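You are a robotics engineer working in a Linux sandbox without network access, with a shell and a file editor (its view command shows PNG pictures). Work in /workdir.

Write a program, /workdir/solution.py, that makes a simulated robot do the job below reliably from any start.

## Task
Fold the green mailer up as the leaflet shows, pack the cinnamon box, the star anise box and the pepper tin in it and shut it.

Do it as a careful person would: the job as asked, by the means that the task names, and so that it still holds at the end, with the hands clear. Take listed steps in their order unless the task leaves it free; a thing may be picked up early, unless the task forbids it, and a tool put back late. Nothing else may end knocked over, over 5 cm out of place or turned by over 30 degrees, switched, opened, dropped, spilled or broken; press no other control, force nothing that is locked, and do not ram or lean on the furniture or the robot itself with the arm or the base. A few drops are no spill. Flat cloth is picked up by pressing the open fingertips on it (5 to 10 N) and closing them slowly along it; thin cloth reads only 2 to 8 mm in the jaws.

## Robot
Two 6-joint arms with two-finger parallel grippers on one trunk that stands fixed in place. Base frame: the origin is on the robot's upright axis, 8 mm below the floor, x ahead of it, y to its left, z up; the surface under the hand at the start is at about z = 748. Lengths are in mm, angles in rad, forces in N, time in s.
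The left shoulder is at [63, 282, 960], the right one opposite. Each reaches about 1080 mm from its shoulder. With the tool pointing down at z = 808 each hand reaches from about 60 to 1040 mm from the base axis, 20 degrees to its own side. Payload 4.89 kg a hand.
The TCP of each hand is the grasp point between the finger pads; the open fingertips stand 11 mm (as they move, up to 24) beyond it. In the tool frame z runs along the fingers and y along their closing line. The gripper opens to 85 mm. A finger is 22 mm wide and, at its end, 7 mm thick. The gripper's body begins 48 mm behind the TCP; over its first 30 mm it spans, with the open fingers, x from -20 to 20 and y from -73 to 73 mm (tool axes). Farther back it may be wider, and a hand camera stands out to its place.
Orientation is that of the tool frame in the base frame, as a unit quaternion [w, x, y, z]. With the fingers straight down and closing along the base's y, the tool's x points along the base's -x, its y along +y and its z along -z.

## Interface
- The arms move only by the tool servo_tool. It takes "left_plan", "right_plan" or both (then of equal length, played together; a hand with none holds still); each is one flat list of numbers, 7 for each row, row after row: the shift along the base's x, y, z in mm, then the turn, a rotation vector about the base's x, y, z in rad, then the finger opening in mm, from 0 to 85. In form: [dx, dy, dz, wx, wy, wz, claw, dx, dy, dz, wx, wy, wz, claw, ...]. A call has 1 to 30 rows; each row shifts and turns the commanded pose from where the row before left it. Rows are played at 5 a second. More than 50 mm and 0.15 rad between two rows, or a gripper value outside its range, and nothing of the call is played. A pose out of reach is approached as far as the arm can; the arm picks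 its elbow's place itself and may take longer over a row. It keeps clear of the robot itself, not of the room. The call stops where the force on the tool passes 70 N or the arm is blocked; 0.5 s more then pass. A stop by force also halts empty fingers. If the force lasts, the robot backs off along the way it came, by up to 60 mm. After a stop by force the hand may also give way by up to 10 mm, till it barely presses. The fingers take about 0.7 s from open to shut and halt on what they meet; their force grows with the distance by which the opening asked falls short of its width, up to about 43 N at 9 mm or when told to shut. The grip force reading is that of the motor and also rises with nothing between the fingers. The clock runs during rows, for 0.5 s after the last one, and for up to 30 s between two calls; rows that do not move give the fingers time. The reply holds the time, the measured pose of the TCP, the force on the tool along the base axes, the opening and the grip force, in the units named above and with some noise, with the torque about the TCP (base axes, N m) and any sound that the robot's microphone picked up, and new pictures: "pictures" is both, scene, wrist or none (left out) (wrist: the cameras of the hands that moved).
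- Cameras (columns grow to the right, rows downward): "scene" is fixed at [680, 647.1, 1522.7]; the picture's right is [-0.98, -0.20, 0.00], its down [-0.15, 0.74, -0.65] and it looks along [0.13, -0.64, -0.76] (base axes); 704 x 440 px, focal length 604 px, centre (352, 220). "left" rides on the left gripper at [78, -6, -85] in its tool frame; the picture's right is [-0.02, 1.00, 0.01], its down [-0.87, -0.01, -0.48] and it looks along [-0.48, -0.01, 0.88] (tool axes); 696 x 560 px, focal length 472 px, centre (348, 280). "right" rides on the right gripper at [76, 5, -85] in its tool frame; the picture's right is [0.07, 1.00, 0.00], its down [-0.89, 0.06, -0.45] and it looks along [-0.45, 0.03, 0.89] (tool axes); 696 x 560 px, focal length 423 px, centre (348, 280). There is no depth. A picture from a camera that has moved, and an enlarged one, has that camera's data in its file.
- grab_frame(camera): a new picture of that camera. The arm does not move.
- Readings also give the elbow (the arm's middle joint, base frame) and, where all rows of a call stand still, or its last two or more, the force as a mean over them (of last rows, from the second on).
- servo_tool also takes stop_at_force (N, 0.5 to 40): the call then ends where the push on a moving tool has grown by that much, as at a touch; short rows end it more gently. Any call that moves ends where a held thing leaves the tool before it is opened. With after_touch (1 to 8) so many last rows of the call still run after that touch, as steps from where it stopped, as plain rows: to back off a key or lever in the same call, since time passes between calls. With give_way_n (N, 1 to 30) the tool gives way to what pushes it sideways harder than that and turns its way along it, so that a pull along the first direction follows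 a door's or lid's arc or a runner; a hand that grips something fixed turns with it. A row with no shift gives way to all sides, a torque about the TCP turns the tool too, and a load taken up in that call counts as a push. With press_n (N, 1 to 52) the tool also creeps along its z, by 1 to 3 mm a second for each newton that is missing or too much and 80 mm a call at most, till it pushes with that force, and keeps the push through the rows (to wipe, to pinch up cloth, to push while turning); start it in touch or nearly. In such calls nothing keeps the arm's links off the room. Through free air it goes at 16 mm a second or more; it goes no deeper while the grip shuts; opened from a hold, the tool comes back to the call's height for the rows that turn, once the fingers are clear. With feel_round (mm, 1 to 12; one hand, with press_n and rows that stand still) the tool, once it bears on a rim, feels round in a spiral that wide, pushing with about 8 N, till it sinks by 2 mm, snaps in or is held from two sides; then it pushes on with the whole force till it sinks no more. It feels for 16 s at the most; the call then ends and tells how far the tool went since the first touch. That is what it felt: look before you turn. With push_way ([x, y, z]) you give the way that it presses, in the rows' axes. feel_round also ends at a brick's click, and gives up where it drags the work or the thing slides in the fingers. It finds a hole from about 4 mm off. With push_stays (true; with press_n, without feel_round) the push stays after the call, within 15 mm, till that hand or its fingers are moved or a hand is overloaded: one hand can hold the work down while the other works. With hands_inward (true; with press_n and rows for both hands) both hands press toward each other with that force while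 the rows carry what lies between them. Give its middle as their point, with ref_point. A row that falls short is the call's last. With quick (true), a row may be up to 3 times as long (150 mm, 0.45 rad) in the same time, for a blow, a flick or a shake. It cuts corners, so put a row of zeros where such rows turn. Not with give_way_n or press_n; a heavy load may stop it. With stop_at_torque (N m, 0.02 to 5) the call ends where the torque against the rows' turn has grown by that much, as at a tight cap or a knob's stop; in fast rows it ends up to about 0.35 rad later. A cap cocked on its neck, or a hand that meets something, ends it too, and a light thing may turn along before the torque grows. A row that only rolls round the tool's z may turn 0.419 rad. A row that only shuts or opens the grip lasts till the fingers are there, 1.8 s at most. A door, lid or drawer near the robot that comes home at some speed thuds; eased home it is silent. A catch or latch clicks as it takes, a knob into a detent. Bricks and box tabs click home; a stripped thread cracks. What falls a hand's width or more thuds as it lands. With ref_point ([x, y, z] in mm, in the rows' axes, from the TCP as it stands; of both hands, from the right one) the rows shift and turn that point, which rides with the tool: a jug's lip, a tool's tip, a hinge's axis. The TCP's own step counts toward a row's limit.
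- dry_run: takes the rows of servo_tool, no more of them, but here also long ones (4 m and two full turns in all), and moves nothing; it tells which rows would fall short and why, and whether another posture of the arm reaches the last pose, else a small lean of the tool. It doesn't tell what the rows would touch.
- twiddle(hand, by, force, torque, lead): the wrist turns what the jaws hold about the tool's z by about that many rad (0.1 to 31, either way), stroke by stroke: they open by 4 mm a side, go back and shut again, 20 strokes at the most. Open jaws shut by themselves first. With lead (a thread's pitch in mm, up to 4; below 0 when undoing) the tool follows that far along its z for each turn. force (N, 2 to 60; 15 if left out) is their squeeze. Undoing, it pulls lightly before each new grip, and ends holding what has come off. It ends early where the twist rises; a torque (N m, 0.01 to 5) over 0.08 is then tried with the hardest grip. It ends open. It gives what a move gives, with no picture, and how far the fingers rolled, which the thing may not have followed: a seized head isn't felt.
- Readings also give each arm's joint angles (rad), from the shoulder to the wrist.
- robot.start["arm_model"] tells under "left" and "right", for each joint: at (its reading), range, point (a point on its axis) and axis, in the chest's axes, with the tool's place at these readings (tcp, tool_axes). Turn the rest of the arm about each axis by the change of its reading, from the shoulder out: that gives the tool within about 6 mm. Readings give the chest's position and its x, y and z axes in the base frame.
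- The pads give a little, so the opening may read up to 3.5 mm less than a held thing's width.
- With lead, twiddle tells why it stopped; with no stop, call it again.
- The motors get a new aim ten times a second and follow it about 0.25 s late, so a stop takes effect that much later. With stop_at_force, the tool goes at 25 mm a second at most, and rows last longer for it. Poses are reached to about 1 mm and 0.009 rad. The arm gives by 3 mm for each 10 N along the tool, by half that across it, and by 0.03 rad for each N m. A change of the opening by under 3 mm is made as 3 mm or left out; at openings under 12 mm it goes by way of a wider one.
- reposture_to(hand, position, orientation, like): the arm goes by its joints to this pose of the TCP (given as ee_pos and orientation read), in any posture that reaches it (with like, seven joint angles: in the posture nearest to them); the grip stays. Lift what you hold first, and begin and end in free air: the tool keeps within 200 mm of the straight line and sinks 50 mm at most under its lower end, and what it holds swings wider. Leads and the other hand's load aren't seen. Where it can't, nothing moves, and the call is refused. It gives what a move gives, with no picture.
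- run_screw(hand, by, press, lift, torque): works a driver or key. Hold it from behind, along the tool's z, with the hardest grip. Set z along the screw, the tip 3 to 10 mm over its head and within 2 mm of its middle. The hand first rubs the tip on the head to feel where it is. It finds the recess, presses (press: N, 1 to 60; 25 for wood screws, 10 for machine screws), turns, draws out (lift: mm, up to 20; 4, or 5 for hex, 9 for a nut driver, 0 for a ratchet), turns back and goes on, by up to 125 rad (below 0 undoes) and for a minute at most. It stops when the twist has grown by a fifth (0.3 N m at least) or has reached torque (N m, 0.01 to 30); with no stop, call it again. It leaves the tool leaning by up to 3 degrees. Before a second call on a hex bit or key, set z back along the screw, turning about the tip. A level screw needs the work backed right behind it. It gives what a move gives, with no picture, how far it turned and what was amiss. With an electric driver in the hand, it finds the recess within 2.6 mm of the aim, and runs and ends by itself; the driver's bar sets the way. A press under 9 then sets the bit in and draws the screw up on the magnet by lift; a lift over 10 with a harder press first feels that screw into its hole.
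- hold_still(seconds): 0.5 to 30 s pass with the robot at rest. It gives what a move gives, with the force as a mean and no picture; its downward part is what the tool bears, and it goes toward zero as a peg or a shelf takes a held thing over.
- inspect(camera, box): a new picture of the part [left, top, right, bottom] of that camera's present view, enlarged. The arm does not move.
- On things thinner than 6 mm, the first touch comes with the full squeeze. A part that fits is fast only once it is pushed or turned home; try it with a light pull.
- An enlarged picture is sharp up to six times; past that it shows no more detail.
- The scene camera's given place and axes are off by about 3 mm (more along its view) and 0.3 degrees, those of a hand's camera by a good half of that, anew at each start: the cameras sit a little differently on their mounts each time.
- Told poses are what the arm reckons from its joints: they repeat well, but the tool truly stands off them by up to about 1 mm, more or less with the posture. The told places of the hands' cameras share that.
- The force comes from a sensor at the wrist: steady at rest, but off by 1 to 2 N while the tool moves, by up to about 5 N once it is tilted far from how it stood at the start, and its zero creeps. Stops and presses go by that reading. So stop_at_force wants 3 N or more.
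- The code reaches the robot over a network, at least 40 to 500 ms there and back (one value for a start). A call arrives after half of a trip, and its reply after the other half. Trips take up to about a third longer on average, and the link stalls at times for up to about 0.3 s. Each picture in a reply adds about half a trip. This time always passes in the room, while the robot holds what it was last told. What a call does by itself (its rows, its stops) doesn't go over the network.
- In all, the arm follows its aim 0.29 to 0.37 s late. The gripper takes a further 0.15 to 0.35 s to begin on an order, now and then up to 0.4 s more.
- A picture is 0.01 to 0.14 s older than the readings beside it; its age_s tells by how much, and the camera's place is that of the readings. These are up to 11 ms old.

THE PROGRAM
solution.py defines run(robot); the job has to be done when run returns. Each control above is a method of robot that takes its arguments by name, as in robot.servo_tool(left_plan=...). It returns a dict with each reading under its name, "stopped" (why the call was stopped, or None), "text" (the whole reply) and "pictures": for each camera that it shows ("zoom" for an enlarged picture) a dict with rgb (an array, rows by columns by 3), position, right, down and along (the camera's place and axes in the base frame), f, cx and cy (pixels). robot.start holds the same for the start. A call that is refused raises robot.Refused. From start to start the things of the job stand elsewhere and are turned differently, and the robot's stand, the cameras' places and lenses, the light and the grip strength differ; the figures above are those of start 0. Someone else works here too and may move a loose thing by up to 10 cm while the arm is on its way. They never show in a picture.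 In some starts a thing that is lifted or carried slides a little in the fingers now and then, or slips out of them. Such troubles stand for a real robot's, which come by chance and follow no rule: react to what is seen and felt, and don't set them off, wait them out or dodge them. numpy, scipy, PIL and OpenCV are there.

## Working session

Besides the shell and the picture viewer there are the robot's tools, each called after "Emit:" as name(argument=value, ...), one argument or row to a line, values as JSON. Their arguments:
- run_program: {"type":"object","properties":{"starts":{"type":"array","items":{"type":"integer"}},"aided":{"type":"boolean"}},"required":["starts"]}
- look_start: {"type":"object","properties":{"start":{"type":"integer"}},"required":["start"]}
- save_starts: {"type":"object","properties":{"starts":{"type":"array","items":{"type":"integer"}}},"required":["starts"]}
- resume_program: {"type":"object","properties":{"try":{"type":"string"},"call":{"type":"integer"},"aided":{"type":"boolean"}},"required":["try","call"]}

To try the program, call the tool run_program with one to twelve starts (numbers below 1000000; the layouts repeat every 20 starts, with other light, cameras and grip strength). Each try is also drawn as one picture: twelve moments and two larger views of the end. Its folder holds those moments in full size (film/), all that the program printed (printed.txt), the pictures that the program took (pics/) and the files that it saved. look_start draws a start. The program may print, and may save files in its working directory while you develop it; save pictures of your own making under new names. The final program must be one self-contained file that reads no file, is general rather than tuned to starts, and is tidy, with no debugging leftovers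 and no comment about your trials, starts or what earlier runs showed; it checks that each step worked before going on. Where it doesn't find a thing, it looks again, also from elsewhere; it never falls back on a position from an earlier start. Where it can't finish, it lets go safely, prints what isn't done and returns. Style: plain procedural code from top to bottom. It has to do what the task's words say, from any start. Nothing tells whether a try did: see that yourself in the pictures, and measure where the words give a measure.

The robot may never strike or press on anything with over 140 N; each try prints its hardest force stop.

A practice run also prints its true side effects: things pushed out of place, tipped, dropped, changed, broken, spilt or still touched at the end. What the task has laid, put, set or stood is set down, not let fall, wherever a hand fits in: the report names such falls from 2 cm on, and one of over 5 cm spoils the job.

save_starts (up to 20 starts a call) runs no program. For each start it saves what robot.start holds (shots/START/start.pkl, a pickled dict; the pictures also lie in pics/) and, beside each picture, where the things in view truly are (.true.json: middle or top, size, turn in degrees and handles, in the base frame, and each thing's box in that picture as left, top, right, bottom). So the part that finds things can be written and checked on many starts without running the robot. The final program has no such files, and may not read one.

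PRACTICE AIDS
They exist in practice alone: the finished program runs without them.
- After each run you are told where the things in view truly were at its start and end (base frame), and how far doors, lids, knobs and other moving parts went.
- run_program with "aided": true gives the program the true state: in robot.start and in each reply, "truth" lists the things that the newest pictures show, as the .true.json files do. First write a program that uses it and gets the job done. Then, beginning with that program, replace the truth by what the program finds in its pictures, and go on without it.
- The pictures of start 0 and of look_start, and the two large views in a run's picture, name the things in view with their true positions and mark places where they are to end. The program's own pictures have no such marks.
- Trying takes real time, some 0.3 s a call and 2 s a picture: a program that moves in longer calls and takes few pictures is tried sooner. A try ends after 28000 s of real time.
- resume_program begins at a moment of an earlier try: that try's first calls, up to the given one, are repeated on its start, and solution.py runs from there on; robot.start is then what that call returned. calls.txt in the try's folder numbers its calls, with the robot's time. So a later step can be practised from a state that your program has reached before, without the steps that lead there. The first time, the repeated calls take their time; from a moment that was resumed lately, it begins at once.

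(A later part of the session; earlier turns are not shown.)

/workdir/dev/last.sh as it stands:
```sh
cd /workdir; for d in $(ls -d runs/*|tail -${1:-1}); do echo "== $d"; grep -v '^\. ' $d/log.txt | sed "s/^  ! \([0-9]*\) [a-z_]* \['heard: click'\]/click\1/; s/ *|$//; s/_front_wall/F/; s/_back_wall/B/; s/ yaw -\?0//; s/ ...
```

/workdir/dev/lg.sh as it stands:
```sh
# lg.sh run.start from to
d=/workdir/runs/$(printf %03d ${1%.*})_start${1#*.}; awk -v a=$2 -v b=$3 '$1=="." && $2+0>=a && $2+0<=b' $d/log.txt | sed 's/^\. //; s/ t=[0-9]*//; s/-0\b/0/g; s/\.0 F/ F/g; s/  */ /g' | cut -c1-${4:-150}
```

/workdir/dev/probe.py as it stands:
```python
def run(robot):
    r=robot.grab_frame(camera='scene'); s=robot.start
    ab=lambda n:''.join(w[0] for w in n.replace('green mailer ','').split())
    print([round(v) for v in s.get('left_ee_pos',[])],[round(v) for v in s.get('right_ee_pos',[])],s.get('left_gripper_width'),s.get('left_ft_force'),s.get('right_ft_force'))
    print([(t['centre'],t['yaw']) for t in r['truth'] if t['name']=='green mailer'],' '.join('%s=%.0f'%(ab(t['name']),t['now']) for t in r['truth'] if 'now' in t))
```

Emit:
run_program(
  starts=[254,256],
  aided=true,
)

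```text
start 254: the program ran to its end; ended at 604 s after 231 calls; force stops 0; side effects: none; picture: runs/079_start254/film.png
truly, at the start (base frame, mm): green mailer middle [662.0, 26.0, 732.0], turned -88.0 degrees; cinnamon box middle [748.0, -293.0, 740.0], turned 147.0 degrees; green mailer inside top [667.0, 26.0, 733.0], turned -88.0 degrees; star anise box middle [857.0, 236.0, 739.0], turned -5.0 degrees; pepper tin middle [625.0, 286.0, 739.0], turned 14.0 degrees; green mailer right inner wall middle [668.0, -168.0, 732.0], turned to -0.0 degrees (shut 90.0, open 0.0); green mailer right wall top middle [667.0, -134.0, 732.0], turned to -0.0 degrees (shut 90.0, open 0.0); green mailer right outer wall middle [666.0, -100.0, 732.0], turned to -0.0 degrees (shut 90.0, open 0.0); green mailer right front ear middle [582.0, -92.0, 732.0], turned to -0.0 degrees (shut 90.0, open 0.0); green mailer right back ear middle [749.0, -87.0, 732.0], turned to 0.0 degrees (shut 90.0, open 0.0); green mailer right lid wing middle [834.0, -76.0, 732.0], turned to 0.0 degrees (shut 90.0, open 0.0); green mailer left inner wall middle [656.0, 220.0, 732.0], turned to -0.0 degrees (shut 90.0, open 0.0); green mailer left front ear middle [575.0, 139.0, 732.0], turned to -0.0 degrees (shut 90.0, open 0.0); green mailer left wall top middle [657.0, 187.0, 732.0], turned to -0.0 degrees (shut 90.0, open 0.0); green mailer front wall middle [578.0, 24.0, 732.0], turned to 0.0 degrees (shut 90.0, open 0.0); green mailer back wall middle [747.0, 29.0, 732.0], turned to -0.0 degrees (shut 90.0, open 0.0)
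truly, at the end (base frame, mm): green mailer middle [657.0, 18.0, 732.0], turned -91.0 degrees; cinnamon box middle [837.0, -285.0, 740.0], turned 180.0 degrees; green mailer inside top [661.0, 18.0, 733.0], turned -91.0 degrees; star anise box middle [837.0, 310.0, 739.0], turned 0.0 degrees; pepper tin middle [697.0, 370.0, 739.0], turned 12.0 degrees; green mailer right front ear middle [622.0, -71.0, 763.0], turned to 94.4 degrees (shut 90.0, open 0.0); green mailer left front ear middle [626.0, 110.0, 763.0], turned to 93.0 degrees (shut 90.0, open 0.0); green mailer right lid wing middle [746.0, -90.0, 840.0], turned to 1.3 degrees (shut 90.0, open 0.0); green mailer left lid wing middle [750.0, 123.0, 840.0], turned to 0.4 degrees (shut 90.0, open 0.0); green mailer left inner wall middle [661.0, 210.0, 744.0], turned to 24.0 degrees (shut 90.0, open 0.0); green mailer right wall top middle [654.0, -142.0, 732.0], turned to 0.1 degrees (shut 90.0, open 0.0); green mailer right back ear middle [697.0, -72.0, 767.0], turned to 96.4 degrees (shut 90.0, open 0.0); green mailer right inner wall middle [653.0, -176.0, 732.0], turned to 0.1 degrees (shut 90.0, open 0.0); green mailer left wall top middle [660.0, 179.0, 732.0], turned to 0.3 degrees (shut 90.0, open 0.0); green mailer right outer wall middle [654.0, -108.0, 732.0], turned to -0.0 degrees (shut 90.0, open 0.0); green mailer left back ear middle [700.0, 106.0, 767.0], turned to 98.5 degrees (shut 90.0, open 0.0)
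truly, parts that move: green mailer right inner wall turns from 90 (shut) to 0 (open) degrees: -0 at the start, -0 to 0.1 on the way, 0.1 at the end; green mailer right wall top turns from 90 (shut) to 0 (open) degrees: -0 at the start, -0 to 0.1 on the way, 0.1 at the end; green mailer right outer wall turns from 90 (shut) to 0 (open) degrees: -0 at the start, -0 to 1 on the way, -0 at the end; green mailer right front ear turns from 90 (shut) to 0 (open) degrees: -0 at the start, -14.2 to 172 on the way, 94.4 at the end; green mailer right back ear turns from 90 (shut) to 0 (open) degrees: 0 at the start, -35.4 to 171.7 on the way, 96.4 at the end; green mailer right lid wing turns from 90 (shut) to 0 (open) degrees: 0 at the start, 0 to 9.2 on the way, 1.3 at the end; green mailer left inner wall turns from 90 (shut) to 0 (open) degrees: -0 at the start, -0 to 51.6 on the way, 24 at the end; green mailer left front ear turns from 90 (shut) to 0 (open) degrees: -0 at the start, -14.2 to 171.1 on the way, 93 at the end

start 256: the program ran to its end; ended at 644 s after 254 calls; force stops 0; side effects: none; picture: runs/079_start256/film.png
truly, at the start (base frame, mm): green mailer middle [417.0, -52.0, 741.0], turned -52.0 degrees; cinnamon box middle [390.0, 239.0, 749.0], turned -177.0 degrees; green mailer inside top [420.0, -49.0, 742.0], turned -52.0 degrees; star anise box middle [317.0, -290.0, 749.0], turned 76.0 degrees; pepper tin middle [527.0, 253.0, 748.0], turned 102.0 degrees; green mailer right inner wall middle [532.0, -200.0, 741.0], turned to -0.0 degrees (shut 90.0, open 0.0); green mailer right wall top middle [511.0, -173.0, 741.0], turned to -0.0 degrees (shut 90.0, open 0.0); green mailer right outer wall middle [489.0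, -145.0, 741.0], turned to -0.0 degrees (shut 90.0, open 0.0); green mailer right front ear middle [414.0, -190.0, 741.0], turned to -0.0 degrees (shut 90.0, open 0.0); green mailer right back ear middle [551.0, -83.0, 741.0], turned to 0.0 degrees (shut 90.0, open 0.0); green mailer right lid wing middle [616.0, -21.0, 741.0], turned to 0.0 degrees (shut 90.0, open 0.0); green mailer front wall middle [347.0, -107.0, 741.0], turned to 0.0 degrees (shut 90.0, open 0.0); green mailer back wall middle [487.0, 3.0, 741.0], turned to -0.0 degrees (shut 90.0, open 0.0); green mailer left lid wing middle [495.0, 134.0, 741.0], turned to 0.0 degrees (shut 90.0, open 0.0); green mailer tuck flap middle [621.0, 108.0, 741.0], turned to -0.0 degrees (shut 90.0, open 0.0); mailer leaflet middle [776.0, 30.0, 872.0], turned -91.0 degrees
truly, at the end (base frame, mm): green mailer middle [464.0, -12.0, 741.0], turned -91.0 degrees; cinnamon box middle [625.0, 315.0, 749.0], turned -180.0 degrees; green mailer inside top [468.0, -13.0, 742.0], turned -91.0 degrees; star anise box middle [626.0, -295.0, 749.0], turned 0.0 degrees; pepper tin middle [527.0, 360.0, 748.0], turned 101.0 degrees; green mailer right lid wing middle [551.0, -112.0, 856.0], turned to 1.3 degrees (shut 90.0, open 0.0); green mailer left lid wing middle [554.0, 84.0, 856.0], turned to 0.4 degrees (shut 90.0, open 0.0); green mailer tuck flap middle [576.0, -14.0, 936.0], turned to 0.0 degrees (shut 90.0, open 0.0); green mailer left front ear middle [430.0, 69.0, 773.0], turned to 93.8 degrees (shut 90.0, open 0.0); green mailer right front ear middle [428.0, -90.0, 773.0], turned to 99.7 degrees (shut 90.0, open 0.0); green mailer left inner wall middle [466.0, 173.0, 753.0], turned to 21.2 degrees (shut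 90.0, open 0.0); green mailer right back ear middle [504.0, -93.0, 777.0], turned to 95.1 degrees (shut 90.0, open 0.0); green mailer left back ear middle [506.0, 67.0, 777.0], turned to 95.5 degrees (shut 90.0, open 0.0); green mailer lid middle [553.0, -14.0, 856.0], turned to -0.1 degrees (shut 90.0, open 0.0); green mailer right inner wall middle [461.0, -200.0, 741.0], turned to 0.0 degrees (shut 90.0, open 0.0); green mailer right wall top middle [461.0, -165.0, 741.0], turned to 0.0 degrees (shut 90.0, open 0.0)
truly, parts that move: green mailer right inner wall turns from 90 (shut) to 0 (open) degrees: -0 at the start, -0 to -0 on the way, 0 at the end; green mailer right wall top turns from 90 (shut) to 0 (open) degrees: -0 at the start, -0 to 0.1 on the way, 0 at the end; green mailer right outer wall turns from 90 (shut) to 0 (open) degrees: -0 at the start, -0 to 1 on the way, 0 at the end; green mailer right front ear turns from 90 (shut) to 0 (open) degrees: -0 at the start, -14.9 to 172 on the way, 99.7 at the end; green mailer right back ear turns from 90 (shut) to 0 (open) degrees: 0 at the start, -42.3 to 172 on the way, 95.1 at the end; green mailer right lid wing turns from 90 (shut) to 0 (open) degrees: 0 at the start, 0 to 8.1 on the way, 1.3 at the end; green mailer front wall turns from 90 (shut) to 0 (open) degrees: 0 at the start, 0 to 143.5 on the way, 86.1 at the end; green mailer back wall turns from 90 (shut) to 0 (open) degrees: -0 at the start, -0 to 151.6 on the way, 74.2 at the end
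Trouble in trying to fold the right ears in: the mailer slipped in the fingers
Trouble in trying to lift the left side: the mailer slipped in the fingers
Trouble in trying to lift the left side: the mailer slipped in the fingers
Trouble in trying to lift the left side: the mailer slipped in the fingers
Stopped, since the tries to lift the left side failed. Not done: lift the left side
```

```bash
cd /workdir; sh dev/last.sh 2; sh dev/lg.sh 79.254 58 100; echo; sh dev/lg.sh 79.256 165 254
```

```text
== runs/079_start254
  MOVED 33 pepp 625 286 739 > 538 333 739 rel 89 49 54;prepare @0  | site 658 20 abH [96.  54.3 61.2] off [ 0.5  0.3 -0.4 -0.9];priseF @70;priseF AGAIN @86 fw=27;creaseB @102 fw=47 bw=26;raise_lid @122 bw=44;make_room @134;standB @149 bw=150 lbe=-17 rbe=-17 |bw 91/150;standF @164 fw=85 bw=89;fold_ears 1 @178 bw=79 rbe=96 rfe=94;fold_ears -1 @196 bw=71 lbe=99 lfe=93;prise_side -1 @213 liw=24;end t=603;
== runs/079_start256
prepare @0  | site 386 -20 abH [86.2 57.  63.2] off [ 0.7 -0.  -0.9 -0.8];priseF @59 fw=30;creaseB @84 fw=46 bw=26;raise_lid @103 bw=43;make_room @114 fw=51 lfe=-4;standB @129 bw=152 lbe=-22 rbe=-22 |bw 92/152;standF @144 fw=86 bw=91
  EXC RuntimeError('the mailer slipped in the fingers') fold_ears:1100 fold_ear:1091 move:261;fold_ears 1 @157 bw=74 rbe=95;fold_ears 1 AGAIN @174 rfe=100;fold_ears -1 @188 lfe=94 lbe=96
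  EXC RuntimeError('the mailer slipped in the fingers') prise_side:1110 prise:302 move:261;prise_side -1 @205 liw=20 low=6
  EXC RuntimeError('the mailer slipped in the fingers') prise_side:1110 prise:297 move:261;prise_side -1 AGAIN @222 low=0
  EXC RuntimeError('the mailer slipped in the fingers') prise_side:1110 prise:297 move:261;prise_side -1 AGAIN AGAIN @239  | err -1 2 -0 ;end t=642;
59 pick:8 L[-204 200 14] w66.8 F[0 0 1] box 0 -1 0
60 pick:9 L[-204 201 9] w39.2 F[0 0 1] box 0 -1 0
61 pick:10 L[-204 201 45] w39.2 F[0 0 -1] box 0 -1 0
62 put_aside:9 L[-279 183 25] w39.2 F[0 0 0] box 0 -1 0
63 put_aside:10 L[-279 183 9] w39.2 F[0 0 1] box 0 -1 0
64 put_aside:11 L[-279 183 15] w66.8 F[1 0 1] box 0 -1 0
65 go_over:3 L[-281 126 149] w85 F[0 0 1] box 0 -1 0
67 look:2 R[316 -157 266] w84.8 F[0 0 0] L[-281 126 149] w85 F[0 0 1] box 0 -1 0
68 look:6 R[158 -120 244] w84.8 F[0 0 1] L[-166 -111 244] w85 F[0 0 0] box 0 -1 0
71 prise_front_wall:5 R[25 -132 69] w0 F[0 0 0] L[15 10 69] w0 F[0 -1 1] box 0 -1 0
72 press:2 L[20 10 16] w0 F[0 -1 2] box 0 -1 0
73 press:7 L[20 10 10] w0 F[-1 -5 14] box 0 -1 0
74 press:7 L[20 10 10] w0 F[-2 -10 37] box 0 -1 0
75 press:7 L[20 10 10] w0 F[-2 -13 49] box 0 -1 0
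76 prise:6 R[25 -132 8] w0 F[0 0 0] L[20 10 10] w0 F[-2 -13 49] box 0 -1 0
77 prise:8 R[25 -128 1] w0 F[0 -4 10] L[20 10 10] w0 F[-2 -12 48] box 0 0 0
78 prise:12 R[25 -127 1] w0 F[1 -15 14] L[20 10 10] w0 F[-1 -1 45] box 0 0 0
79 prise:12 R[25 -127 1] w0 F[2 -26 16] L[20 10 10] w0 F[2 9 43] box 0 0 0
80 prise:12 R[25 -126 1] w0 F[2 -33 18] L[20 10 10] w0 F[1 13 41] box 0 0 0
81 prise:17 R[25 -93 43] w0 F[0 0 0] L[19 10 10] w0 F[-1 10 43] box -1 1 0
82 prise:18 R[25 -117 58] w0 F[0 0 0] L[19 10 10] w0 F[-4 -11 48] box -1 1 0
83 look:2 R[26 -117 87] w0 F[0 1 0] L[20 9 65] w0 F[0 -1 1] box -1 1 0
84 look:6 R[159 -121 244] w84.8 F[0 0 0] L[-166 -111 244] w85 F[0 -1 1] box -1 1 0
87 prise_front_wall:5 R[26 -132 70] w0 F[0 0 0] L[15 9 69] w0 F[0 -1 1] box 0 0 0
88 press:2 L[20 9 15] w0 F[0 -1 2] box 0 0 0
89 press:7 L[20 10 10] w0 F[-1 -5 17] box 1 0 0
90 press:7 L[20 10 10] w0 F[-4 -10 40] box 1 0 0
91 press:7 L[20 10 10] w0 F[-4 -12 49] box 1 0 0
92 prise:6 R[26 -133 8] w0 F[0 0 0] L[20 10 10] w0 F[-4 -11 49] box 1 0 0
93 prise:8 R[27 -128 1] w0 F[1 -1 7] L[20 10 10] w0 F[-3 -10 49] box 1 0 0
94 prise:12 R[26 -126 1] w0 F[2 -13 13] L[20 10 10] w0 F[-1 -1 46] box 1 0 0
95 prise:12 R[26 -126 1] w0 F[4 -24 16] L[20 10 10] w0 F[2 9 43] box 1 0 0
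96 prise:12 R[26 -127 1] w0 F[4 -37 20] L[20 10 10] w0 F[2 18 41] box 1 0 0
97 prise:17 R[26 -98 52] w0 F[5 -21 25] L[20 10 10] w0 F[2 18 41] fw=58 box 1 1 0
98 prise:18 R[26 -118 58] w0 F[0 0 0] L[20 10 10] w0 F[-3 -11 49] fw=27 box 1 1 0
99 look:2 R[26 -118 86] w0 F[0 0 0] L[20 10 65] w0 F[0 -1 0] box 0 0 0
100 look:6 R[159 -123 244] w85 F[0 0 0] L[-167 -111 243] w85 F[0 0 0] box 0 0 0

165 fold_ear:16 R[104 25 98] w0 F[1 0 0] L[-30 -56 44] w3.3 F[-1 0 17] rbe=95 box -2 1 1
166 fold_ear:14 R[92 -96 17] w0 F[0 0 0] L[-30 -57 44] w3.3 F[0 0 16] box -2 1 1
167 withdraw:9 R[92 -96 18] w24.9 F[0 0 0] L[-30 -57 44] w3.3 F[-1 0 17] box -2 1 1
168 withdraw:10 R[111 -96 86] w24.9 F[0 0 -1] L[-30 -56 44] w3.3 F[-1 0 17] box -2 1 1
169 withdraw:9 L[-30 -56 44] w27.9 F[0 1 2] fw=86 box -2 1 1
170 withdraw:10 L[-78 -58 89] w27.9 F[0 1 2] box -2 1 1
171 look:2 R[111 -96 89] w24.9 F[0 0 0] L[-78 -58 89] w27.9 F[0 1 2] box -2 1 1
172 look:6 R[166 -63 267] w85 F[-1 -1 0] L[-166 -63 267] w85 F[0 0 0] box -2 1 1
175 hold_front_wall:5 L[-31 -59 49] w50.4 F[0 1 2] box 0 0 0
176 hold_front_wall:6 L[-30 -57 49] w2.9 F[0 1 2] fw=90 box -1 0 0
177 hold_front_wall:13 L[-30 -57 46] w3.3 F[-1 0 16] box -1 0 -1
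178 fold_ear:14 R[93 -97 17] w0 F[0 1 0] L[-30 -57 46] w3.3 F[0 1 17] box -1 0 -1
179 fold_ear:15 R[48 -40 18] w0 F[2 2 -2] L[-30 -57 46] w2.9 F[-1 0 17] rfe=172 box -1 0 -1
180 fold_ear:15 R[48 -40 18] w0 F[2 2 -1] L[-30 -57 46] w2.9 F[-1 0 16] box -1 0 -1
181 fold_ear:16 R[108 -28 90] w0 F[0 0 -1] L[-30 -57 46] w3.3 F[-1 1 16] rfe=100 box -1 0 -1
182 let_go:3 L[-30 -57 48] w2.9 F[0 1 1] box -1 0 0 tilt 1
183 let_go:4 L[-30 -57 48] w29.9 F[0 1 1] bw=76 fw=86 box -1 0 0
184 let_go:5 L[-31 -87 83] w29.9 F[0 1 2] box -1 0 0
185 look:2 R[108 -27 90] w0 F[0 0 -1] L[-31 -87 88] w29.9 F[0 1 1] box -1 0 0
186 look:6 R[165 -65 267] w85 F[-1 0 -1] L[-166 -61 268] w85 F[0 0 0] box -1 0 0
189 hold_front_wall:5 R[30 -60 49] w50.4 F[1 0 -1] box 0 1 0
190 hold_front_wall:6 R[30 -57 48] w2.9 F[0 1 0] fw=90 box 0 0 0
191 hold_front_wall:13 R[30 -57 45] w2.9 F[-1 0 17] box 0 1 0
192 fold_ear:14 R[30 -57 45] w3.3 F[0 0 16] L[-96 96 21] w0 F[-6 6 7] bw=78 box 0 1 0
193 fold_ear:15 R[30 -57 45] w3.3 F[0 0 16] L[-47 41 15] w0 F[0 -1 1] bw=81 lbe=168 box 0 0 0
194 fold_ear:15 R[31 -57 45] w3.3 F[0 0 16] L[-45 46 15] w0 F[0 -1 1] bw=72 lbe=172 box 1 1 0
195 fold_ear:16 R[31 -57 45] w3.3 F[1 0 15] L[-104 25 99] w0 F[0 2 3] lbe=96 box 1 1 0
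196 fold_ear:14 R[31 -57 45] w3.3 F[0 0 16] L[-92 -96 18] w0 F[0 0 1] box 1 1 0
197 fold_ear:15 R[31 -57 45] w2.9 F[1 -1 15] L[-47 -40 20] w0 F[-2 4 0] lfe=172 box 0 0 0
198 fold_ear:16 R[31 -57 45] w2.9 F[1 0 15] L[-107 -27 91] w0 F[1 0 0] lfe=94 box 0 0 0
199 let_go:3 R[31 -57 47] w2.9 F[0 0 0] box 1 0 0 tilt 1
200 let_go:4 R[31 -57 47] w29.9 F[0 0 0] fw=86 box 1 0 0
201 let_go:5 R[31 -87 83] w29.9 F[1 0 0] box 1 0 0
202 look:2 R[31 -87 88] w29.9 F[1 0 -1] L[-107 -27 91] w0 F[1 0 0] box 1 0 0
203 look:6 R[164 -64 268] w85 F[-1 0 -1] L[-166 -61 269] w85 F[0 0 0] box 1 0 0
206 hold_front_wall:5 R[30 -59 49] w49.9 F[1 0 -1] box 0 0 0
207 hold_front_wall:6 R[31 -57 48] w2.9 F[1 0 0] fw=90 box 0 0 0
208 hold_front_wall:13 R[31 -56 45] w2.9 F[1 0 16] box -1 1 0
209 prise_side:5 R[31 -56 45] w2.9 F[0 -1 17] L[-235 -24 75] w0 F[1 0 0] box -1 1 0
210 prise:6 R[31 -56 45] w2.9 F[0 0 16] L[-235 -25 9] w0 F[0 0 0] box -1 1 0
211 prise:8 R[31 -56 45] w2.9 F[0 0 16] L[-230 -25 1] w0 F[0 0 5] box -1 1 0
212 prise:12 R[30 -56 45] w2.9 F[10 0 16] L[-229 -25 1] w0 F[-13 -3 9] box -1 1 0
213 prise:12 R[30 -56 44] w2.9 F[16 0 13] L[-229 -25 1] w0 F[-21 -2 10] box -1 1 0
214 prise:17 R[28 -56 43] w3.3 F[9 -1 12] L[-200 -25 48] w0 F[-2 0 1] liw=44 low=3 lwt=14 box -2 2 0
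215 withdraw:9 R[27 -56 43] w3.3 F[6 1 10] L[-200 -25 48] w24.4 F[-1 -1 0] low=6 lwt=12 box -2 2 -1
216 withdraw:10 R[27 -56 43] w3.3 F[5 0 10] L[-200 -25 117] w24.9 F[0 0 0] liw=20 lwt=0 box -2 2 -1
217 withdraw:9 R[27 -56 43] w27.9 F[1 0 0] fw=86 box -2 2 -1
218 withdraw:10 R[72 -57 91] w27.9 F[1 1 0] box -2 2 -1
219 look:2 R[72 -57 91] w27.9 F[1 1 0] L[-200 -25 117] w24.9 F[0 0 0] box -2 2 -1
220 look:6 R[165 -65 267] w85 F[0 1 0] L[-166 -60 267] w85 F[0 0 0] box -2 2 -1
223 hold_front_wall:5 R[31 -59 48] w49.9 F[0 1 -1] box 0 1 0
224 hold_front_wall:6 R[31 -57 48] w2.9 F[1 0 0] fw=89 box 1 1 0
225 hold_front_wall:13 R[31 -57 45] w3.3 F[1 0 14] box 1 1 0
226 prise_side:5 R[31 -57 45] w3.3 F[1 0 13] L[-234 -25 73] w0 F[1 0 1] low=0 box 1 1 0
227 prise:6 R[31 -57 45] w3.3 F[1 0 14] L[-235 -26 7] w0 F[0 0 1] box 1 1 0
228 prise:8 R[31 -57 45] w3.3 F[1 0 14] L[-230 -25 1] w0 F[-1 -2 12] box 1 1 0
229 prise:12 R[29 -57 44] w2.9 F[6 0 13] L[-227 -24 1] w0 F[-8 0 12] box -1 1 0
230 prise:12 R[28 -57 44] w2.9 F[14 0 13] L[-227 -24 1] w0 F[-20 -1 12] box -1 1 0
231 prise:12 R[28 -56 43] w3.3 F[16 -1 11] L[-226 -24 1] w0 F[-24 -2 13] box -1 1 0
232 withdraw:9 R[28 -57 42] w3.3 F[14 0 9] L[-224 -24 0] w24.9 F[-16 0 10] liw=23 box 1 1 0
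233 withdraw:10 L[-220 -25 67] w24.9 F[0 0 0] liw=21 box -2 2 -1
234 withdraw:9 R[25 -56 42] w27.9 F[0 1 -1] fw=86 box -2 2 0
235 withdraw:10 R[71 -59 92] w27.9 F[0 0 0] box -2 2 0
236 look:2 R[71 -59 92] w27.9 F[1 0 0] L[-220 -25 89] w24.9 F[0 0 0] box -2 2 0
237 look:6 R[164 -63 267] w84.7 F[0 0 0] L[-165 -62 267] w85 F[0 0 0] box -2 2 0
240 hold_front_wall:5 R[30 -59 48] w49.9 F[0 0 0] box 0 1 0
241 hold_front_wall:6 R[30 -57 49] w2.9 F[1 1 0] fw=89 box 0 1 -1
242 hold_front_wall:13 R[30 -56 45] w3.3 F[1 0 17] bw=74 box 0 1 0
243 prise_side:5 R[30 -56 45] w3.3 F[1 0 16] L[-235 -25 73] w0 F[0 0 0] box 0 1 0
244 prise:6 R[30 -56 45] w3.3 F[1 -1 16] L[-235 -25 8] w0 F[0 0 0] box 0 1 0
245 prise:8 R[30 -56 45] w3.3 F[1 0 16] L[-230 -24 1] w0 F[-1 -2 11] box 0 1 0
246 prise:12 R[28 -56 44] w2.9 F[6 0 12] L[-227 -24 1] w0 F[-8 -1 12] box -2 2 0
247 withdraw:9 R[28 -56 44] w3.3 F[6 0 10] L[-227 -23 1] w26 F[-6 0 9] box -1 3 -1
248 withdraw:10 R[27 -56 43] w3.3 F[5 0 10] L[-225 -25 67] w24.9 F[1 0 0] box -1 3 -1
249 withdraw:9 R[28 -56 44] w27.9 F[1 0 -1] fw=86 box -2 3 -1
250 withdraw:10 R[74 -57 92] w27.9 F[0 0 -1] box -2 3 -1
251 look:2 R[74 -57 92] w27.9 F[0 0 -1] L[-225 -25 88] w24.9 F[1 0 0] box -2 3 -1
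252 look:6 R[165 -62 267] w85 F[-1 0 -1] L[-165 -64 267] w85 F[0 0 1] box -2 3 -1
```

```bash
cd /workdir && sh dev/lg.sh 79.254 102 122; sh dev/lg.sh 79.256 84 103; cp dev/probe.py solution.py; ls runs/078_start254/pics | head -40; ls runs/078_start254/film
```

```text
103 crease_back_wall:8 L[-46 98 24] w0 F[0 -1 1] box 0 0 0
104 press:2 L[-46 98 16] w0 F[0 -1 2] box 0 0 0
105 press:7 L[-46 98 10] w0 F[0 -5 17] box 0 0 0
106 press:7 L[-46 98 10] w0 F[-3 -10 34] box 0 0 0
107 press:7 L[-46 98 10] w0 F[-3 -11 40] box 0 0 0
108 scoop_front_wall:3 R[37 -101 91] w60.5 F[-1 0 0] L[-46 98 10] w0 F[-3 -12 41] box 0 0 0
109 scoop_front_wall:4 R[37 -57 35] w61.2 F[-1 -5 2] L[-46 100 10] w0 F[-2 -7 39] fw=55 box 1 2 1
110 scoop_front_wall:5 R[37 -53 35] w3.2 F[-1 4 2] L[-46 100 10] w0 F[-2 -7 39] fw=87 box 1 2 1 tilt 1
111 crease_back_wall:11 R[36 -1 125] w3.2 F[-2 2 -8] L[-46 100 10] w0 F[-2 -7 40] bw=57 fw=32 box 1 28 1 tilt 58
112 crease_back_wall:12 R[36 -1 125] w3.2 F[-2 2 -8] L[-46 100 10] w0 F[-2 -7 40] box 1 28 0 tilt 58
113 crease_back_wall:13 R[36 -35 92] w3.2 F[-4 8 -4] L[-46 100 10] w0 F[-2 -7 40] bw=33 fw=55 box 0 11 0 tilt 33
114 crease_back_wall:14 L[-46 97 21] w0 F[0 -1 0] fw=57 box 1 8 0 tilt 33
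115 crease_back_wall:15 L[-110 0 159] w0 F[0 -1 1] box 2 8 0 tilt 33
116 crease_back_wall:16 R[37 -55 34] w2.8 F[-1 -1 3] bw=26 fw=89 box 2 -1 0 tilt 1
117 release_front_wall:3 R[36 -85 34] w60 F[0 1 0] fw=47 box 1 12 0
118 release_front_wall:4 R[37 -86 91] w60 F[0 0 0] box 1 12 0
119 look:2 R[37 -86 91] w60 F[-1 0 0] L[-110 0 159] w0 F[0 -1 1] box 1 12 0
120 look:6 R[160 -124 244] w84.8 F[0 0 0] L[-167 -111 243] w85 F[0 0 0] box 1 12 0
85 crease_back_wall:8 L[-45 102 24] w0 F[0 1 2] box 0 1 0
86 press:2 L[-45 101 16] w0 F[0 2 2] box 0 1 0
87 press:7 L[-46 101 10] w0 F[0 -2 18] box 0 1 0
88 press:7 L[-46 101 10] w0 F[0 -7 40] box 0 1 0
89 scoop_front_wall:3 R[36 -107 94] w60.1 F[0 1 0] L[-46 101 10] w0 F[1 -7 40] box 0 1 0
90 scoop_front_wall:4 R[36 -59 38] w61.2 F[-1 -5 1] L[-46 102 10] w0 F[0 -6 40] fw=59 box 0 1 0
91 scoop_front_wall:5 R[36 -57 38] w3.3 F[0 2 0] L[-46 102 10] w0 F[0 -6 40] bw=2 fw=87 box 0 1 0 tilt 2
92 crease_back_wall:11 R[35 -1 133] w3.3 F[-4 4 -10] L[-46 102 11] w0 F[0 -6 41] bw=58 fw=30 box 0 29 0 tilt 59
93 crease_back_wall:12 R[36 -1 133] w3.3 F[-4 4 -10] L[-45 102 11] w0 F[1 -6 41] box 0 29 0 tilt 59
94 crease_back_wall:13 R[36 -38 98] w2.9 F[-1 5 -4] L[-45 102 10] w0 F[0 -6 40] bw=33 fw=55 box 0 11 0 tilt 34
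95 crease_back_wall:14 L[-46 102 25] w0 F[0 2 1] box 0 9 0 tilt 33
96 crease_back_wall:15 L[-110 -1 160] w0 F[0 2 2] box 0 8 0 tilt 33
97 crease_back_wall:16 R[36 -57 38] w2.9 F[0 -1 0] bw=26 fw=88 box 0 0 0 tilt 2
98 release_front_wall:3 R[36 -87 37] w60.5 F[-1 2 0] fw=46 box 0 14 1
99 release_front_wall:4 R[36 -87 94] w60.5 F[0 0 -1] box 0 14 1
100 look:2 R[36 -87 94] w60.5 F[0 0 -1] L[-110 0 160] w0 F[0 2 2] box 0 14 1
101 look:6 R[166 -58 271] w85 F[-1 0 -1] L[-166 -57 269] w85 F[1 0 0] box 0 14 1
000_left.json
000_left.png
000_right.json
000_right.png
000_scene.json
000_scene.png
002_right.json
002_right.png
003_left.json
003_left.png
006_right.json
006_right.png
007_left.json
007_left.png
009_right.json
009_right.png
010_left.json
010_left.png
021_right.json
021_right.png
022_left.json
022_left.png
026_right.json
026_right.png
029_right.json
029_right.png
040_right.json
040_right.png
044_left.json
044_left.png
046_left.json
046_left.png
057_left.json
057_left.png
060_left.json
060_left.png
062_left.json
062_left.png
073_left.json
073_left.png
00_0s.png
01_20s.png
02_48s.png
03_68s.png
04_89s.png
05_109s.png
06_142s.png
07_172s.png
08_204s.png
09_242s.png
10_303s.png
11_338s.png
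```

Emit:
resume_program(
  try="078_start254",
  call=86,
  aided=true,
)

```text
start 254: the program ran to its end; ended at 203 s after 1 calls; force stops 0; side effects: spice mailer front is still touched; spice mailer back is still touched; picture: runs/080_start254/film.png
truly, at the start (base frame, mm): green mailer middle [662.0, 26.0, 732.0], turned -88.0 degrees; cinnamon box middle [748.0, -293.0, 740.0], turned 147.0 degrees; green mailer inside top [667.0, 26.0, 733.0], turned -88.0 degrees; star anise box middle [857.0, 236.0, 739.0], turned -5.0 degrees; pepper tin middle [625.0, 286.0, 739.0], turned 14.0 degrees; green mailer right inner wall middle [668.0, -168.0, 732.0], turned to -0.0 degrees (shut 90.0, open 0.0); green mailer right wall top middle [667.0, -134.0, 732.0], turned to -0.0 degrees (shut 90.0, open 0.0); green mailer right outer wall middle [666.0, -100.0, 732.0], turned to -0.0 degrees (shut 90.0, open 0.0); green mailer right front ear middle [582.0, -92.0, 732.0], turned to -0.0 degrees (shut 90.0, open 0.0); green mailer right back ear middle [749.0, -87.0, 732.0], turned to 0.0 degrees (shut 90.0, open 0.0); green mailer right lid wing middle [834.0, -76.0, 732.0], turned to 0.0 degrees (shut 90.0, open 0.0); green mailer left inner wall middle [656.0, 220.0, 732.0], turned to -0.0 degrees (shut 90.0, open 0.0); green mailer left front ear middle [575.0, 139.0, 732.0], turned to -0.0 degrees (shut 90.0, open 0.0); green mailer left wall top middle [657.0, 187.0, 732.0], turned to -0.0 degrees (shut 90.0, open 0.0); green mailer front wall middle [578.0, 24.0, 732.0], turned to 0.0 degrees (shut 90.0, open 0.0); green mailer back wall middle [747.0, 29.0, 732.0], turned to -0.0 degrees (shut 90.0, open 0.0)
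truly, at the end (base frame, mm): green mailer middle [691.0, 28.0, 781.0], turned -88.0 degrees; cinnamon box middle [837.0, -285.0, 740.0], turned 180.0 degrees; green mailer inside top [695.0, 28.0, 778.0], turned -88.0 degrees; star anise box middle [837.0, 310.0, 739.0], turned 0.0 degrees; pepper tin middle [698.0, 370.0, 739.0], turned 14.0 degrees; green mailer front wall middle [663.0, 27.0, 858.0], turned to 30.2 degrees (shut 90.0, open 0.0); green mailer left back ear middle [744.0, 145.0, 733.0], turned to 0.3 degrees (shut 90.0, open 0.0); green mailer back wall middle [750.0, 30.0, 733.0], turned to 57.4 degrees (shut 90.0, open 0.0); green mailer right front ear middle [667.0, -89.0, 857.0], turned to 0.0 degrees (shut 90.0, open 0.0); green mailer left lid wing middle [830.0, 139.0, 732.0], turned to 0.4 degrees (shut 90.0, open 0.0); green mailer lid middle [833.0, 33.0, 732.0], turned to 2.2 degrees (shut 90.0, open 0.0); green mailer left outer wall middle [687.0, 154.0, 781.0], turned to 1.0 degrees (shut 90.0, open 0.0); green mailer left wall top middle [686.0, 188.0, 781.0], turned to -0.0 degrees (shut 90.0, open 0.0); green mailer right outer wall middle [696.0, -99.0, 781.0], turned to 1.0 degrees (shut 90.0, open 0.0); green mailer left front ear middle [659.0, 142.0, 856.0], turned to 0.0 degrees (shut 90.0, open 0.0); green mailer left inner wall middle [686.0, 222.0, 781.0], turned to -0.0 degrees (shut 90.0, open 0.0)
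truly, parts that move: green mailer right inner wall turns from 90 (shut) to 0 (open) degrees: -0 at the start, -0 to -0 on the way, -0 at the end; green mailer right wall top turns from 90 (shut) to 0 (open) degrees: -0 at the start, -0 to -0 on the way, -0 at the end; green mailer right outer wall turns from 90 (shut) to 0 (open) degrees: -0 at the start, -0 to 1 on the way, 1 at the end; green mailer right front ear turns from 90 (shut) to 0 (open) degrees: -0 at the start, -0 to -0 on the way, 0 at the end; green mailer right back ear turns from 90 (shut) to 0 (open) degrees: 0 at the start, 0 to 0 on the way, 0 at the end; green mailer right lid wing turns from 90 (shut) to 0 (open) degrees: 0 at the start, 0 to 0 on the way, 0 at the end; green mailer left inner wall turns from 90 (shut) to 0 (open) degrees: -0 at the start, -0 to -0 on the way, -0 at the end; green mailer left front ear turns from 90 (shut) to 0 (open) degrees: -0 at the start, -0 to -0 on the way, 0 at the end
[761, 92, 758] [665, -14, 880] 0.0 [-8.4, -0.4, 39.6] [3.0, 3.1, -8.8]
[([691.0, 28.0, 781.0], -88.0)] fw=30 lbe=0 bw=57 rfe=0 llw=0 l=2 low=1 lwt=-0 row=1 lfe=0 liw=-0
```

```bash
cd /workdir && ls runs/078_start254/pics | tail -24 | tr '\n' ' '; cat dev/mont.py | head -20
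```

```text
062_left.json 062_left.png 073_left.json 073_left.png 076_right.json 076_right.png 077_left.json 077_left.png 097_right.json 097_right.png 099_left.json 099_left.png 122_right.json 122_right.png 123_left.json 123_left.png 146_right.json 146_right.png 147_left.json 147_left.png 169_right.json 169_right.png 170_left.json 170_left.png import sys,glob
from PIL import Image, ImageDraw
def mont(fs,out,cols=3,sc=1.0):
    ims=[Image.open(f).convert('RGB') for f in fs]
    ims=[i.resize((int(i.width*sc),int(i.height*sc)),Image.LANCZOS) for i in ims]
    w=max(i.width for i in ims);h=max(i.height for i in ims)
    W=Image.new('RGB',(w*min(cols,len(ims)),h*((len(ims)+cols-1)//cols)))
    d=ImageDraw.Draw(W)
    for k,i in enumerate(ims):
        W.paste(i,((k%cols)*w,(k//cols)*h)); d.text(((k%cols)*w+3,(k//cols)*h+3),fs[k].split('/')[-1][:-4],fill=(255,255,0))
    W.save(out)
if __name__=='__main__':
    mont(sys.argv[3:],'/workdir/dev/v.png',int(sys.argv[1]),float(sys.argv[2]))
```

Emit:
resume_program(
  try="078_start254",
  call=90,
  aided=true,
)

```text
start 254: the program ran to its end; ended at 212 s after 1 calls; force stops 0; side effects: spice mailer front is still touched; picture: runs/081_start254/film.png
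truly, at the start (base frame, mm): green mailer middle [662.0, 26.0, 732.0], turned -88.0 degrees; cinnamon box middle [748.0, -293.0, 740.0], turned 147.0 degrees; green mailer inside top [667.0, 26.0, 733.0], turned -88.0 degrees; star anise box middle [857.0, 236.0, 739.0], turned -5.0 degrees; pepper tin middle [625.0, 286.0, 739.0], turned 14.0 degrees; green mailer right inner wall middle [668.0, -168.0, 732.0], turned to -0.0 degrees (shut 90.0, open 0.0); green mailer right wall top middle [667.0, -134.0, 732.0], turned to -0.0 degrees (shut 90.0, open 0.0); green mailer right outer wall middle [666.0, -100.0, 732.0], turned to -0.0 degrees (shut 90.0, open 0.0); green mailer right front ear middle [582.0, -92.0, 732.0], turned to -0.0 degrees (shut 90.0, open 0.0); green mailer right back ear middle [749.0, -87.0, 732.0], turned to 0.0 degrees (shut 90.0, open 0.0); green mailer right lid wing middle [834.0, -76.0, 732.0], turned to 0.0 degrees (shut 90.0, open 0.0); green mailer left inner wall middle [656.0, 220.0, 732.0], turned to -0.0 degrees (shut 90.0, open 0.0); green mailer left front ear middle [575.0, 139.0, 732.0], turned to -0.0 degrees (shut 90.0, open 0.0); green mailer left wall top middle [657.0, 187.0, 732.0], turned to -0.0 degrees (shut 90.0, open 0.0); green mailer front wall middle [578.0, 24.0, 732.0], turned to 0.0 degrees (shut 90.0, open 0.0); green mailer back wall middle [747.0, 29.0, 732.0], turned to -0.0 degrees (shut 90.0, open 0.0)
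truly, at the end (base frame, mm): green mailer middle [663.0, 26.0, 733.0], turned -88.0 degrees; cinnamon box middle [837.0, -285.0, 740.0], turned 180.0 degrees; green mailer inside top [668.0, 26.0, 734.0], turned -88.0 degrees; star anise box middle [837.0, 310.0, 739.0], turned 0.0 degrees; green mailer front wall middle [609.0, 25.0, 765.0], turned to 88.2 degrees (shut 90.0, open 0.0); green mailer right front ear middle [612.0, -91.0, 763.0], turned to 0.0 degrees (shut 90.0, open 0.0); green mailer right outer wall middle [667.0, -100.0, 733.0], turned to 0.7 degrees (shut 90.0, open 0.0); green mailer right wall top middle [668.0, -134.0, 734.0], turned to -0.0 degrees (shut 90.0, open 0.0); green mailer back wall middle [746.0, 29.0, 744.0], turned to 25.1 degrees (shut 90.0, open 0.0); green mailer right back ear middle [748.0, -87.0, 744.0], turned to 0.1 degrees (shut 90.0, open 0.0); green mailer right inner wall middle [669.0, -168.0, 734.0], turned to -0.0 degrees (shut 90.0, open 0.0); green mailer left outer wall middle [659.0, 153.0, 733.0], turned to 0.6 degrees (shut 90.0, open 0.0); green mailer left wall top middle [658.0, 187.0, 733.0], turned to -0.0 degrees (shut 90.0, open 0.0); green mailer left back ear middle [741.0, 144.0, 744.0], turned to 0.4 degrees (shut 90.0, open 0.0); green mailer left inner wall middle [657.0, 220.0, 734.0], turned to -0.0 degrees (shut 90.0, open 0.0); green mailer left lid wing middle [819.0, 138.0, 778.0], turned to 0.4 degrees (shut 90.0, open 0.0)
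truly, parts that move: green mailer right inner wall turns from 90 (shut) to 0 (open) degrees: -0 at the start, -0 to -0 on the way, -0 at the end; green mailer right wall top turns from 90 (shut) to 0 (open) degrees: -0 at the start, -0 to -0 on the way, -0 at the end; green mailer right outer wall turns from 90 (shut) to 0 (open) degrees: -0 at the start, -0 to 1 on the way, 0.7 at the end; green mailer right front ear turns from 90 (shut) to 0 (open) degrees: -0 at the start, -0 to -0 on the way, 0 at the end; green mailer right back ear turns from 90 (shut) to 0 (open) degrees: 0 at the start, 0 to 0.1 on the way, 0.1 at the end; green mailer right lid wing turns from 90 (shut) to 0 (open) degrees: 0 at the start, 0 to 0 on the way, 0 at the end; green mailer left inner wall turns from 90 (shut) to 0 (open) degrees: -0 at the start, -0 to -0 on the way, -0 at the end; green mailer left front ear turns from 90 (shut) to 0 (open) degrees: -0 at the start, -0 to -0 on the way, 0 at the end
[660, 153, 908] [610, -17, 787] 0.0 [0.0, -0.4, 1.3] [0.2, 0.7, 2.3]
[([663.0, 26.0, 733.0], -88.0)] fw=88 rfe=0 row=1 rwt=-0 bw=25 rbe=0 riw=-0 low=1 lwt=-0 lbe=0 liw=-0 llw=0 l=-0
```

```bash
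cd /workdir && d=runs/078_start254/pics; python3 dev/mont.py 3 0.62 $d/122_right.png $d/146_right.png $d/169_right.png $d/123_left.png $d/147_left.png $d/170_left.png; cmp solution.py dev/probe.py
```

```text
(no output)
```

View /workdir/dev/v.png

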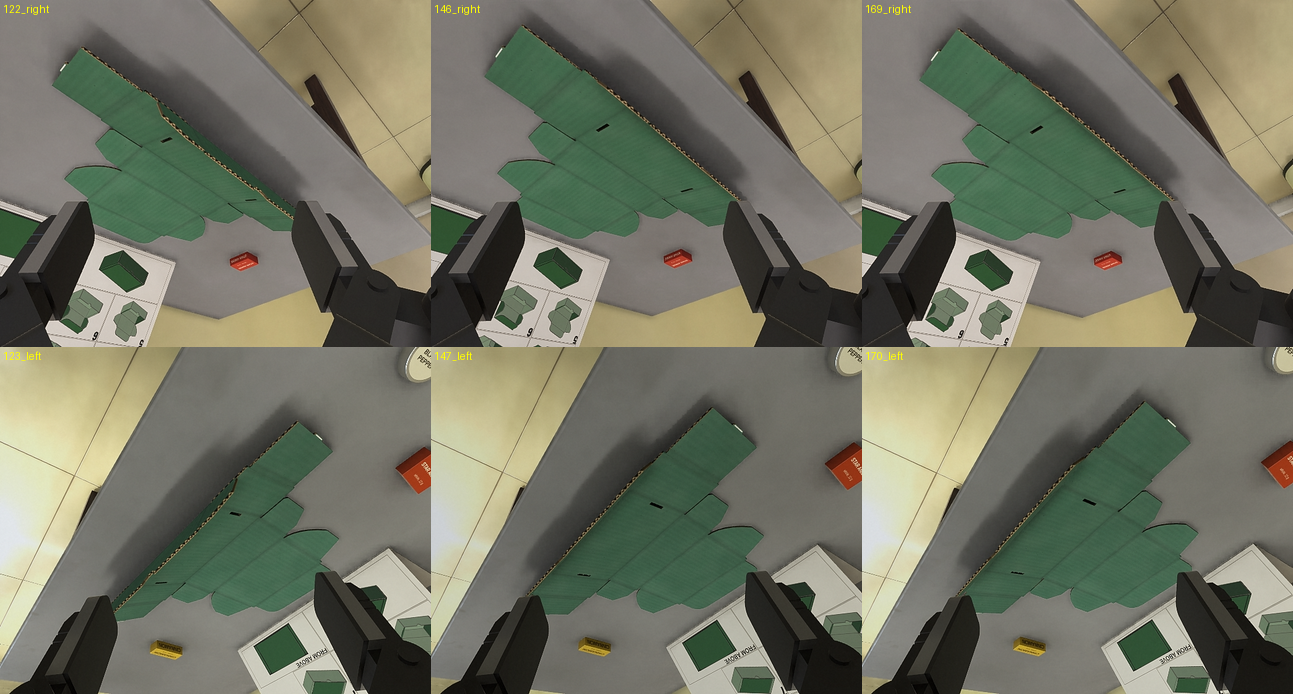

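Emit:
resume_program(
  try="078_start254",
  call=94,
  aided=true,
)

```text
start 254: the program ran to its end; ended at 222 s after 1 calls; force stops 0; side effects: none; picture: runs/082_start254/film.png
truly, at the start (base frame, mm): green mailer middle [662.0, 26.0, 732.0], turned -88.0 degrees; cinnamon box middle [748.0, -293.0, 740.0], turned 147.0 degrees; green mailer inside top [667.0, 26.0, 733.0], turned -88.0 degrees; star anise box middle [857.0, 236.0, 739.0], turned -5.0 degrees; pepper tin middle [625.0, 286.0, 739.0], turned 14.0 degrees; green mailer right inner wall middle [668.0, -168.0, 732.0], turned to -0.0 degrees (shut 90.0, open 0.0); green mailer right wall top middle [667.0, -134.0, 732.0], turned to -0.0 degrees (shut 90.0, open 0.0); green mailer right outer wall middle [666.0, -100.0, 732.0], turned to -0.0 degrees (shut 90.0, open 0.0); green mailer right front ear middle [582.0, -92.0, 732.0], turned to -0.0 degrees (shut 90.0, open 0.0); green mailer right back ear middle [749.0, -87.0, 732.0], turned to 0.0 degrees (shut 90.0, open 0.0); green mailer right lid wing middle [834.0, -76.0, 732.0], turned to 0.0 degrees (shut 90.0, open 0.0); green mailer left inner wall middle [656.0, 220.0, 732.0], turned to -0.0 degrees (shut 90.0, open 0.0); green mailer left front ear middle [575.0, 139.0, 732.0], turned to -0.0 degrees (shut 90.0, open 0.0); green mailer left wall top middle [657.0, 187.0, 732.0], turned to -0.0 degrees (shut 90.0, open 0.0); green mailer front wall middle [578.0, 24.0, 732.0], turned to 0.0 degrees (shut 90.0, open 0.0); green mailer back wall middle [747.0, 29.0, 732.0], turned to -0.0 degrees (shut 90.0, open 0.0)
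truly, at the end (base frame, mm): green mailer middle [674.0, 26.0, 755.0], turned -89.0 degrees; cinnamon box middle [837.0, -285.0, 740.0], turned 180.0 degrees; green mailer inside top [679.0, 26.0, 754.0], turned -89.0 degrees; star anise box middle [837.0, 310.0, 739.0], turned 0.0 degrees; green mailer right front ear middle [616.0, -90.0, 805.0], turned to 0.0 degrees (shut 90.0, open 0.0); green mailer left front ear middle [613.0, 141.0, 805.0], turned to 0.0 degrees (shut 90.0, open 0.0); green mailer front wall middle [614.0, 25.0, 806.0], turned to 44.9 degrees (shut 90.0, open 0.0); green mailer left wall top middle [672.0, 187.0, 755.0], turned to -0.0 degrees (shut 90.0, open 0.0); green mailer left inner wall middle [672.0, 220.0, 755.0], turned to -0.0 degrees (shut 90.0, open 0.0); green mailer right wall top middle [676.0, -134.0, 755.0], turned to -0.0 degrees (shut 90.0, open 0.0); green mailer right inner wall middle [677.0, -168.0, 755.0], turned to -0.0 degrees (shut 90.0, open 0.0); green mailer left outer wall middle [673.0, 153.0, 755.0], turned to 0.3 degrees (shut 90.0, open 0.0); green mailer right outer wall middle [676.0, -100.0, 755.0], turned to 0.4 degrees (shut 90.0, open 0.0); green mailer left back ear middle [751.0, 143.0, 732.0], turned to 0.4 degrees (shut 90.0, open 0.0); green mailer right back ear middle [754.0, -89.0, 732.0], turned to 0.1 degrees (shut 90.0, open 0.0); green mailer back wall middle [754.0, 27.0, 732.0], turned to 24.7 degrees (shut 90.0, open 0.0)
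truly, parts that move: green mailer right inner wall turns from 90 (shut) to 0 (open) degrees: -0 at the start, -0 to -0 on the way, -0 at the end; green mailer right wall top turns from 90 (shut) to 0 (open) degrees: -0 at the start, -0 to -0 on the way, -0 at the end; green mailer right outer wall turns from 90 (shut) to 0 (open) degrees: -0 at the start, -0 to 1 on the way, 0.4 at the end; green mailer right front ear turns from 90 (shut) to 0 (open) degrees: -0 at the start, -0 to -0 on the way, 0 at the end; green mailer right back ear turns from 90 (shut) to 0 (open) degrees: 0 at the start, 0 to 0.1 on the way, 0.1 at the end; green mailer right lid wing turns from 90 (shut) to 0 (open) degrees: 0 at the start, 0 to 0.1 on the way, 0.1 at the end; green mailer left inner wall turns from 90 (shut) to 0 (open) degrees: -0 at the start, -0 to -0 on the way, -0 at the end; green mailer left front ear turns from 90 (shut) to 0 (open) degrees: -0 at the start, -0 to -0 on the way, 0 at the end
[544, 192, 984] [544, -138, 984] 85.2 [-0.2, -0.5, 0.3] [0.5, 0.4, 0.5]
[([674.0, 26.0, 755.0], -89.0)] rfe=0 fw=45 lwt=-0 liw=-0 rwt=-0 riw=-0 low=0 row=0 lbe=0 rbe=0 bw=25 llw=0
```

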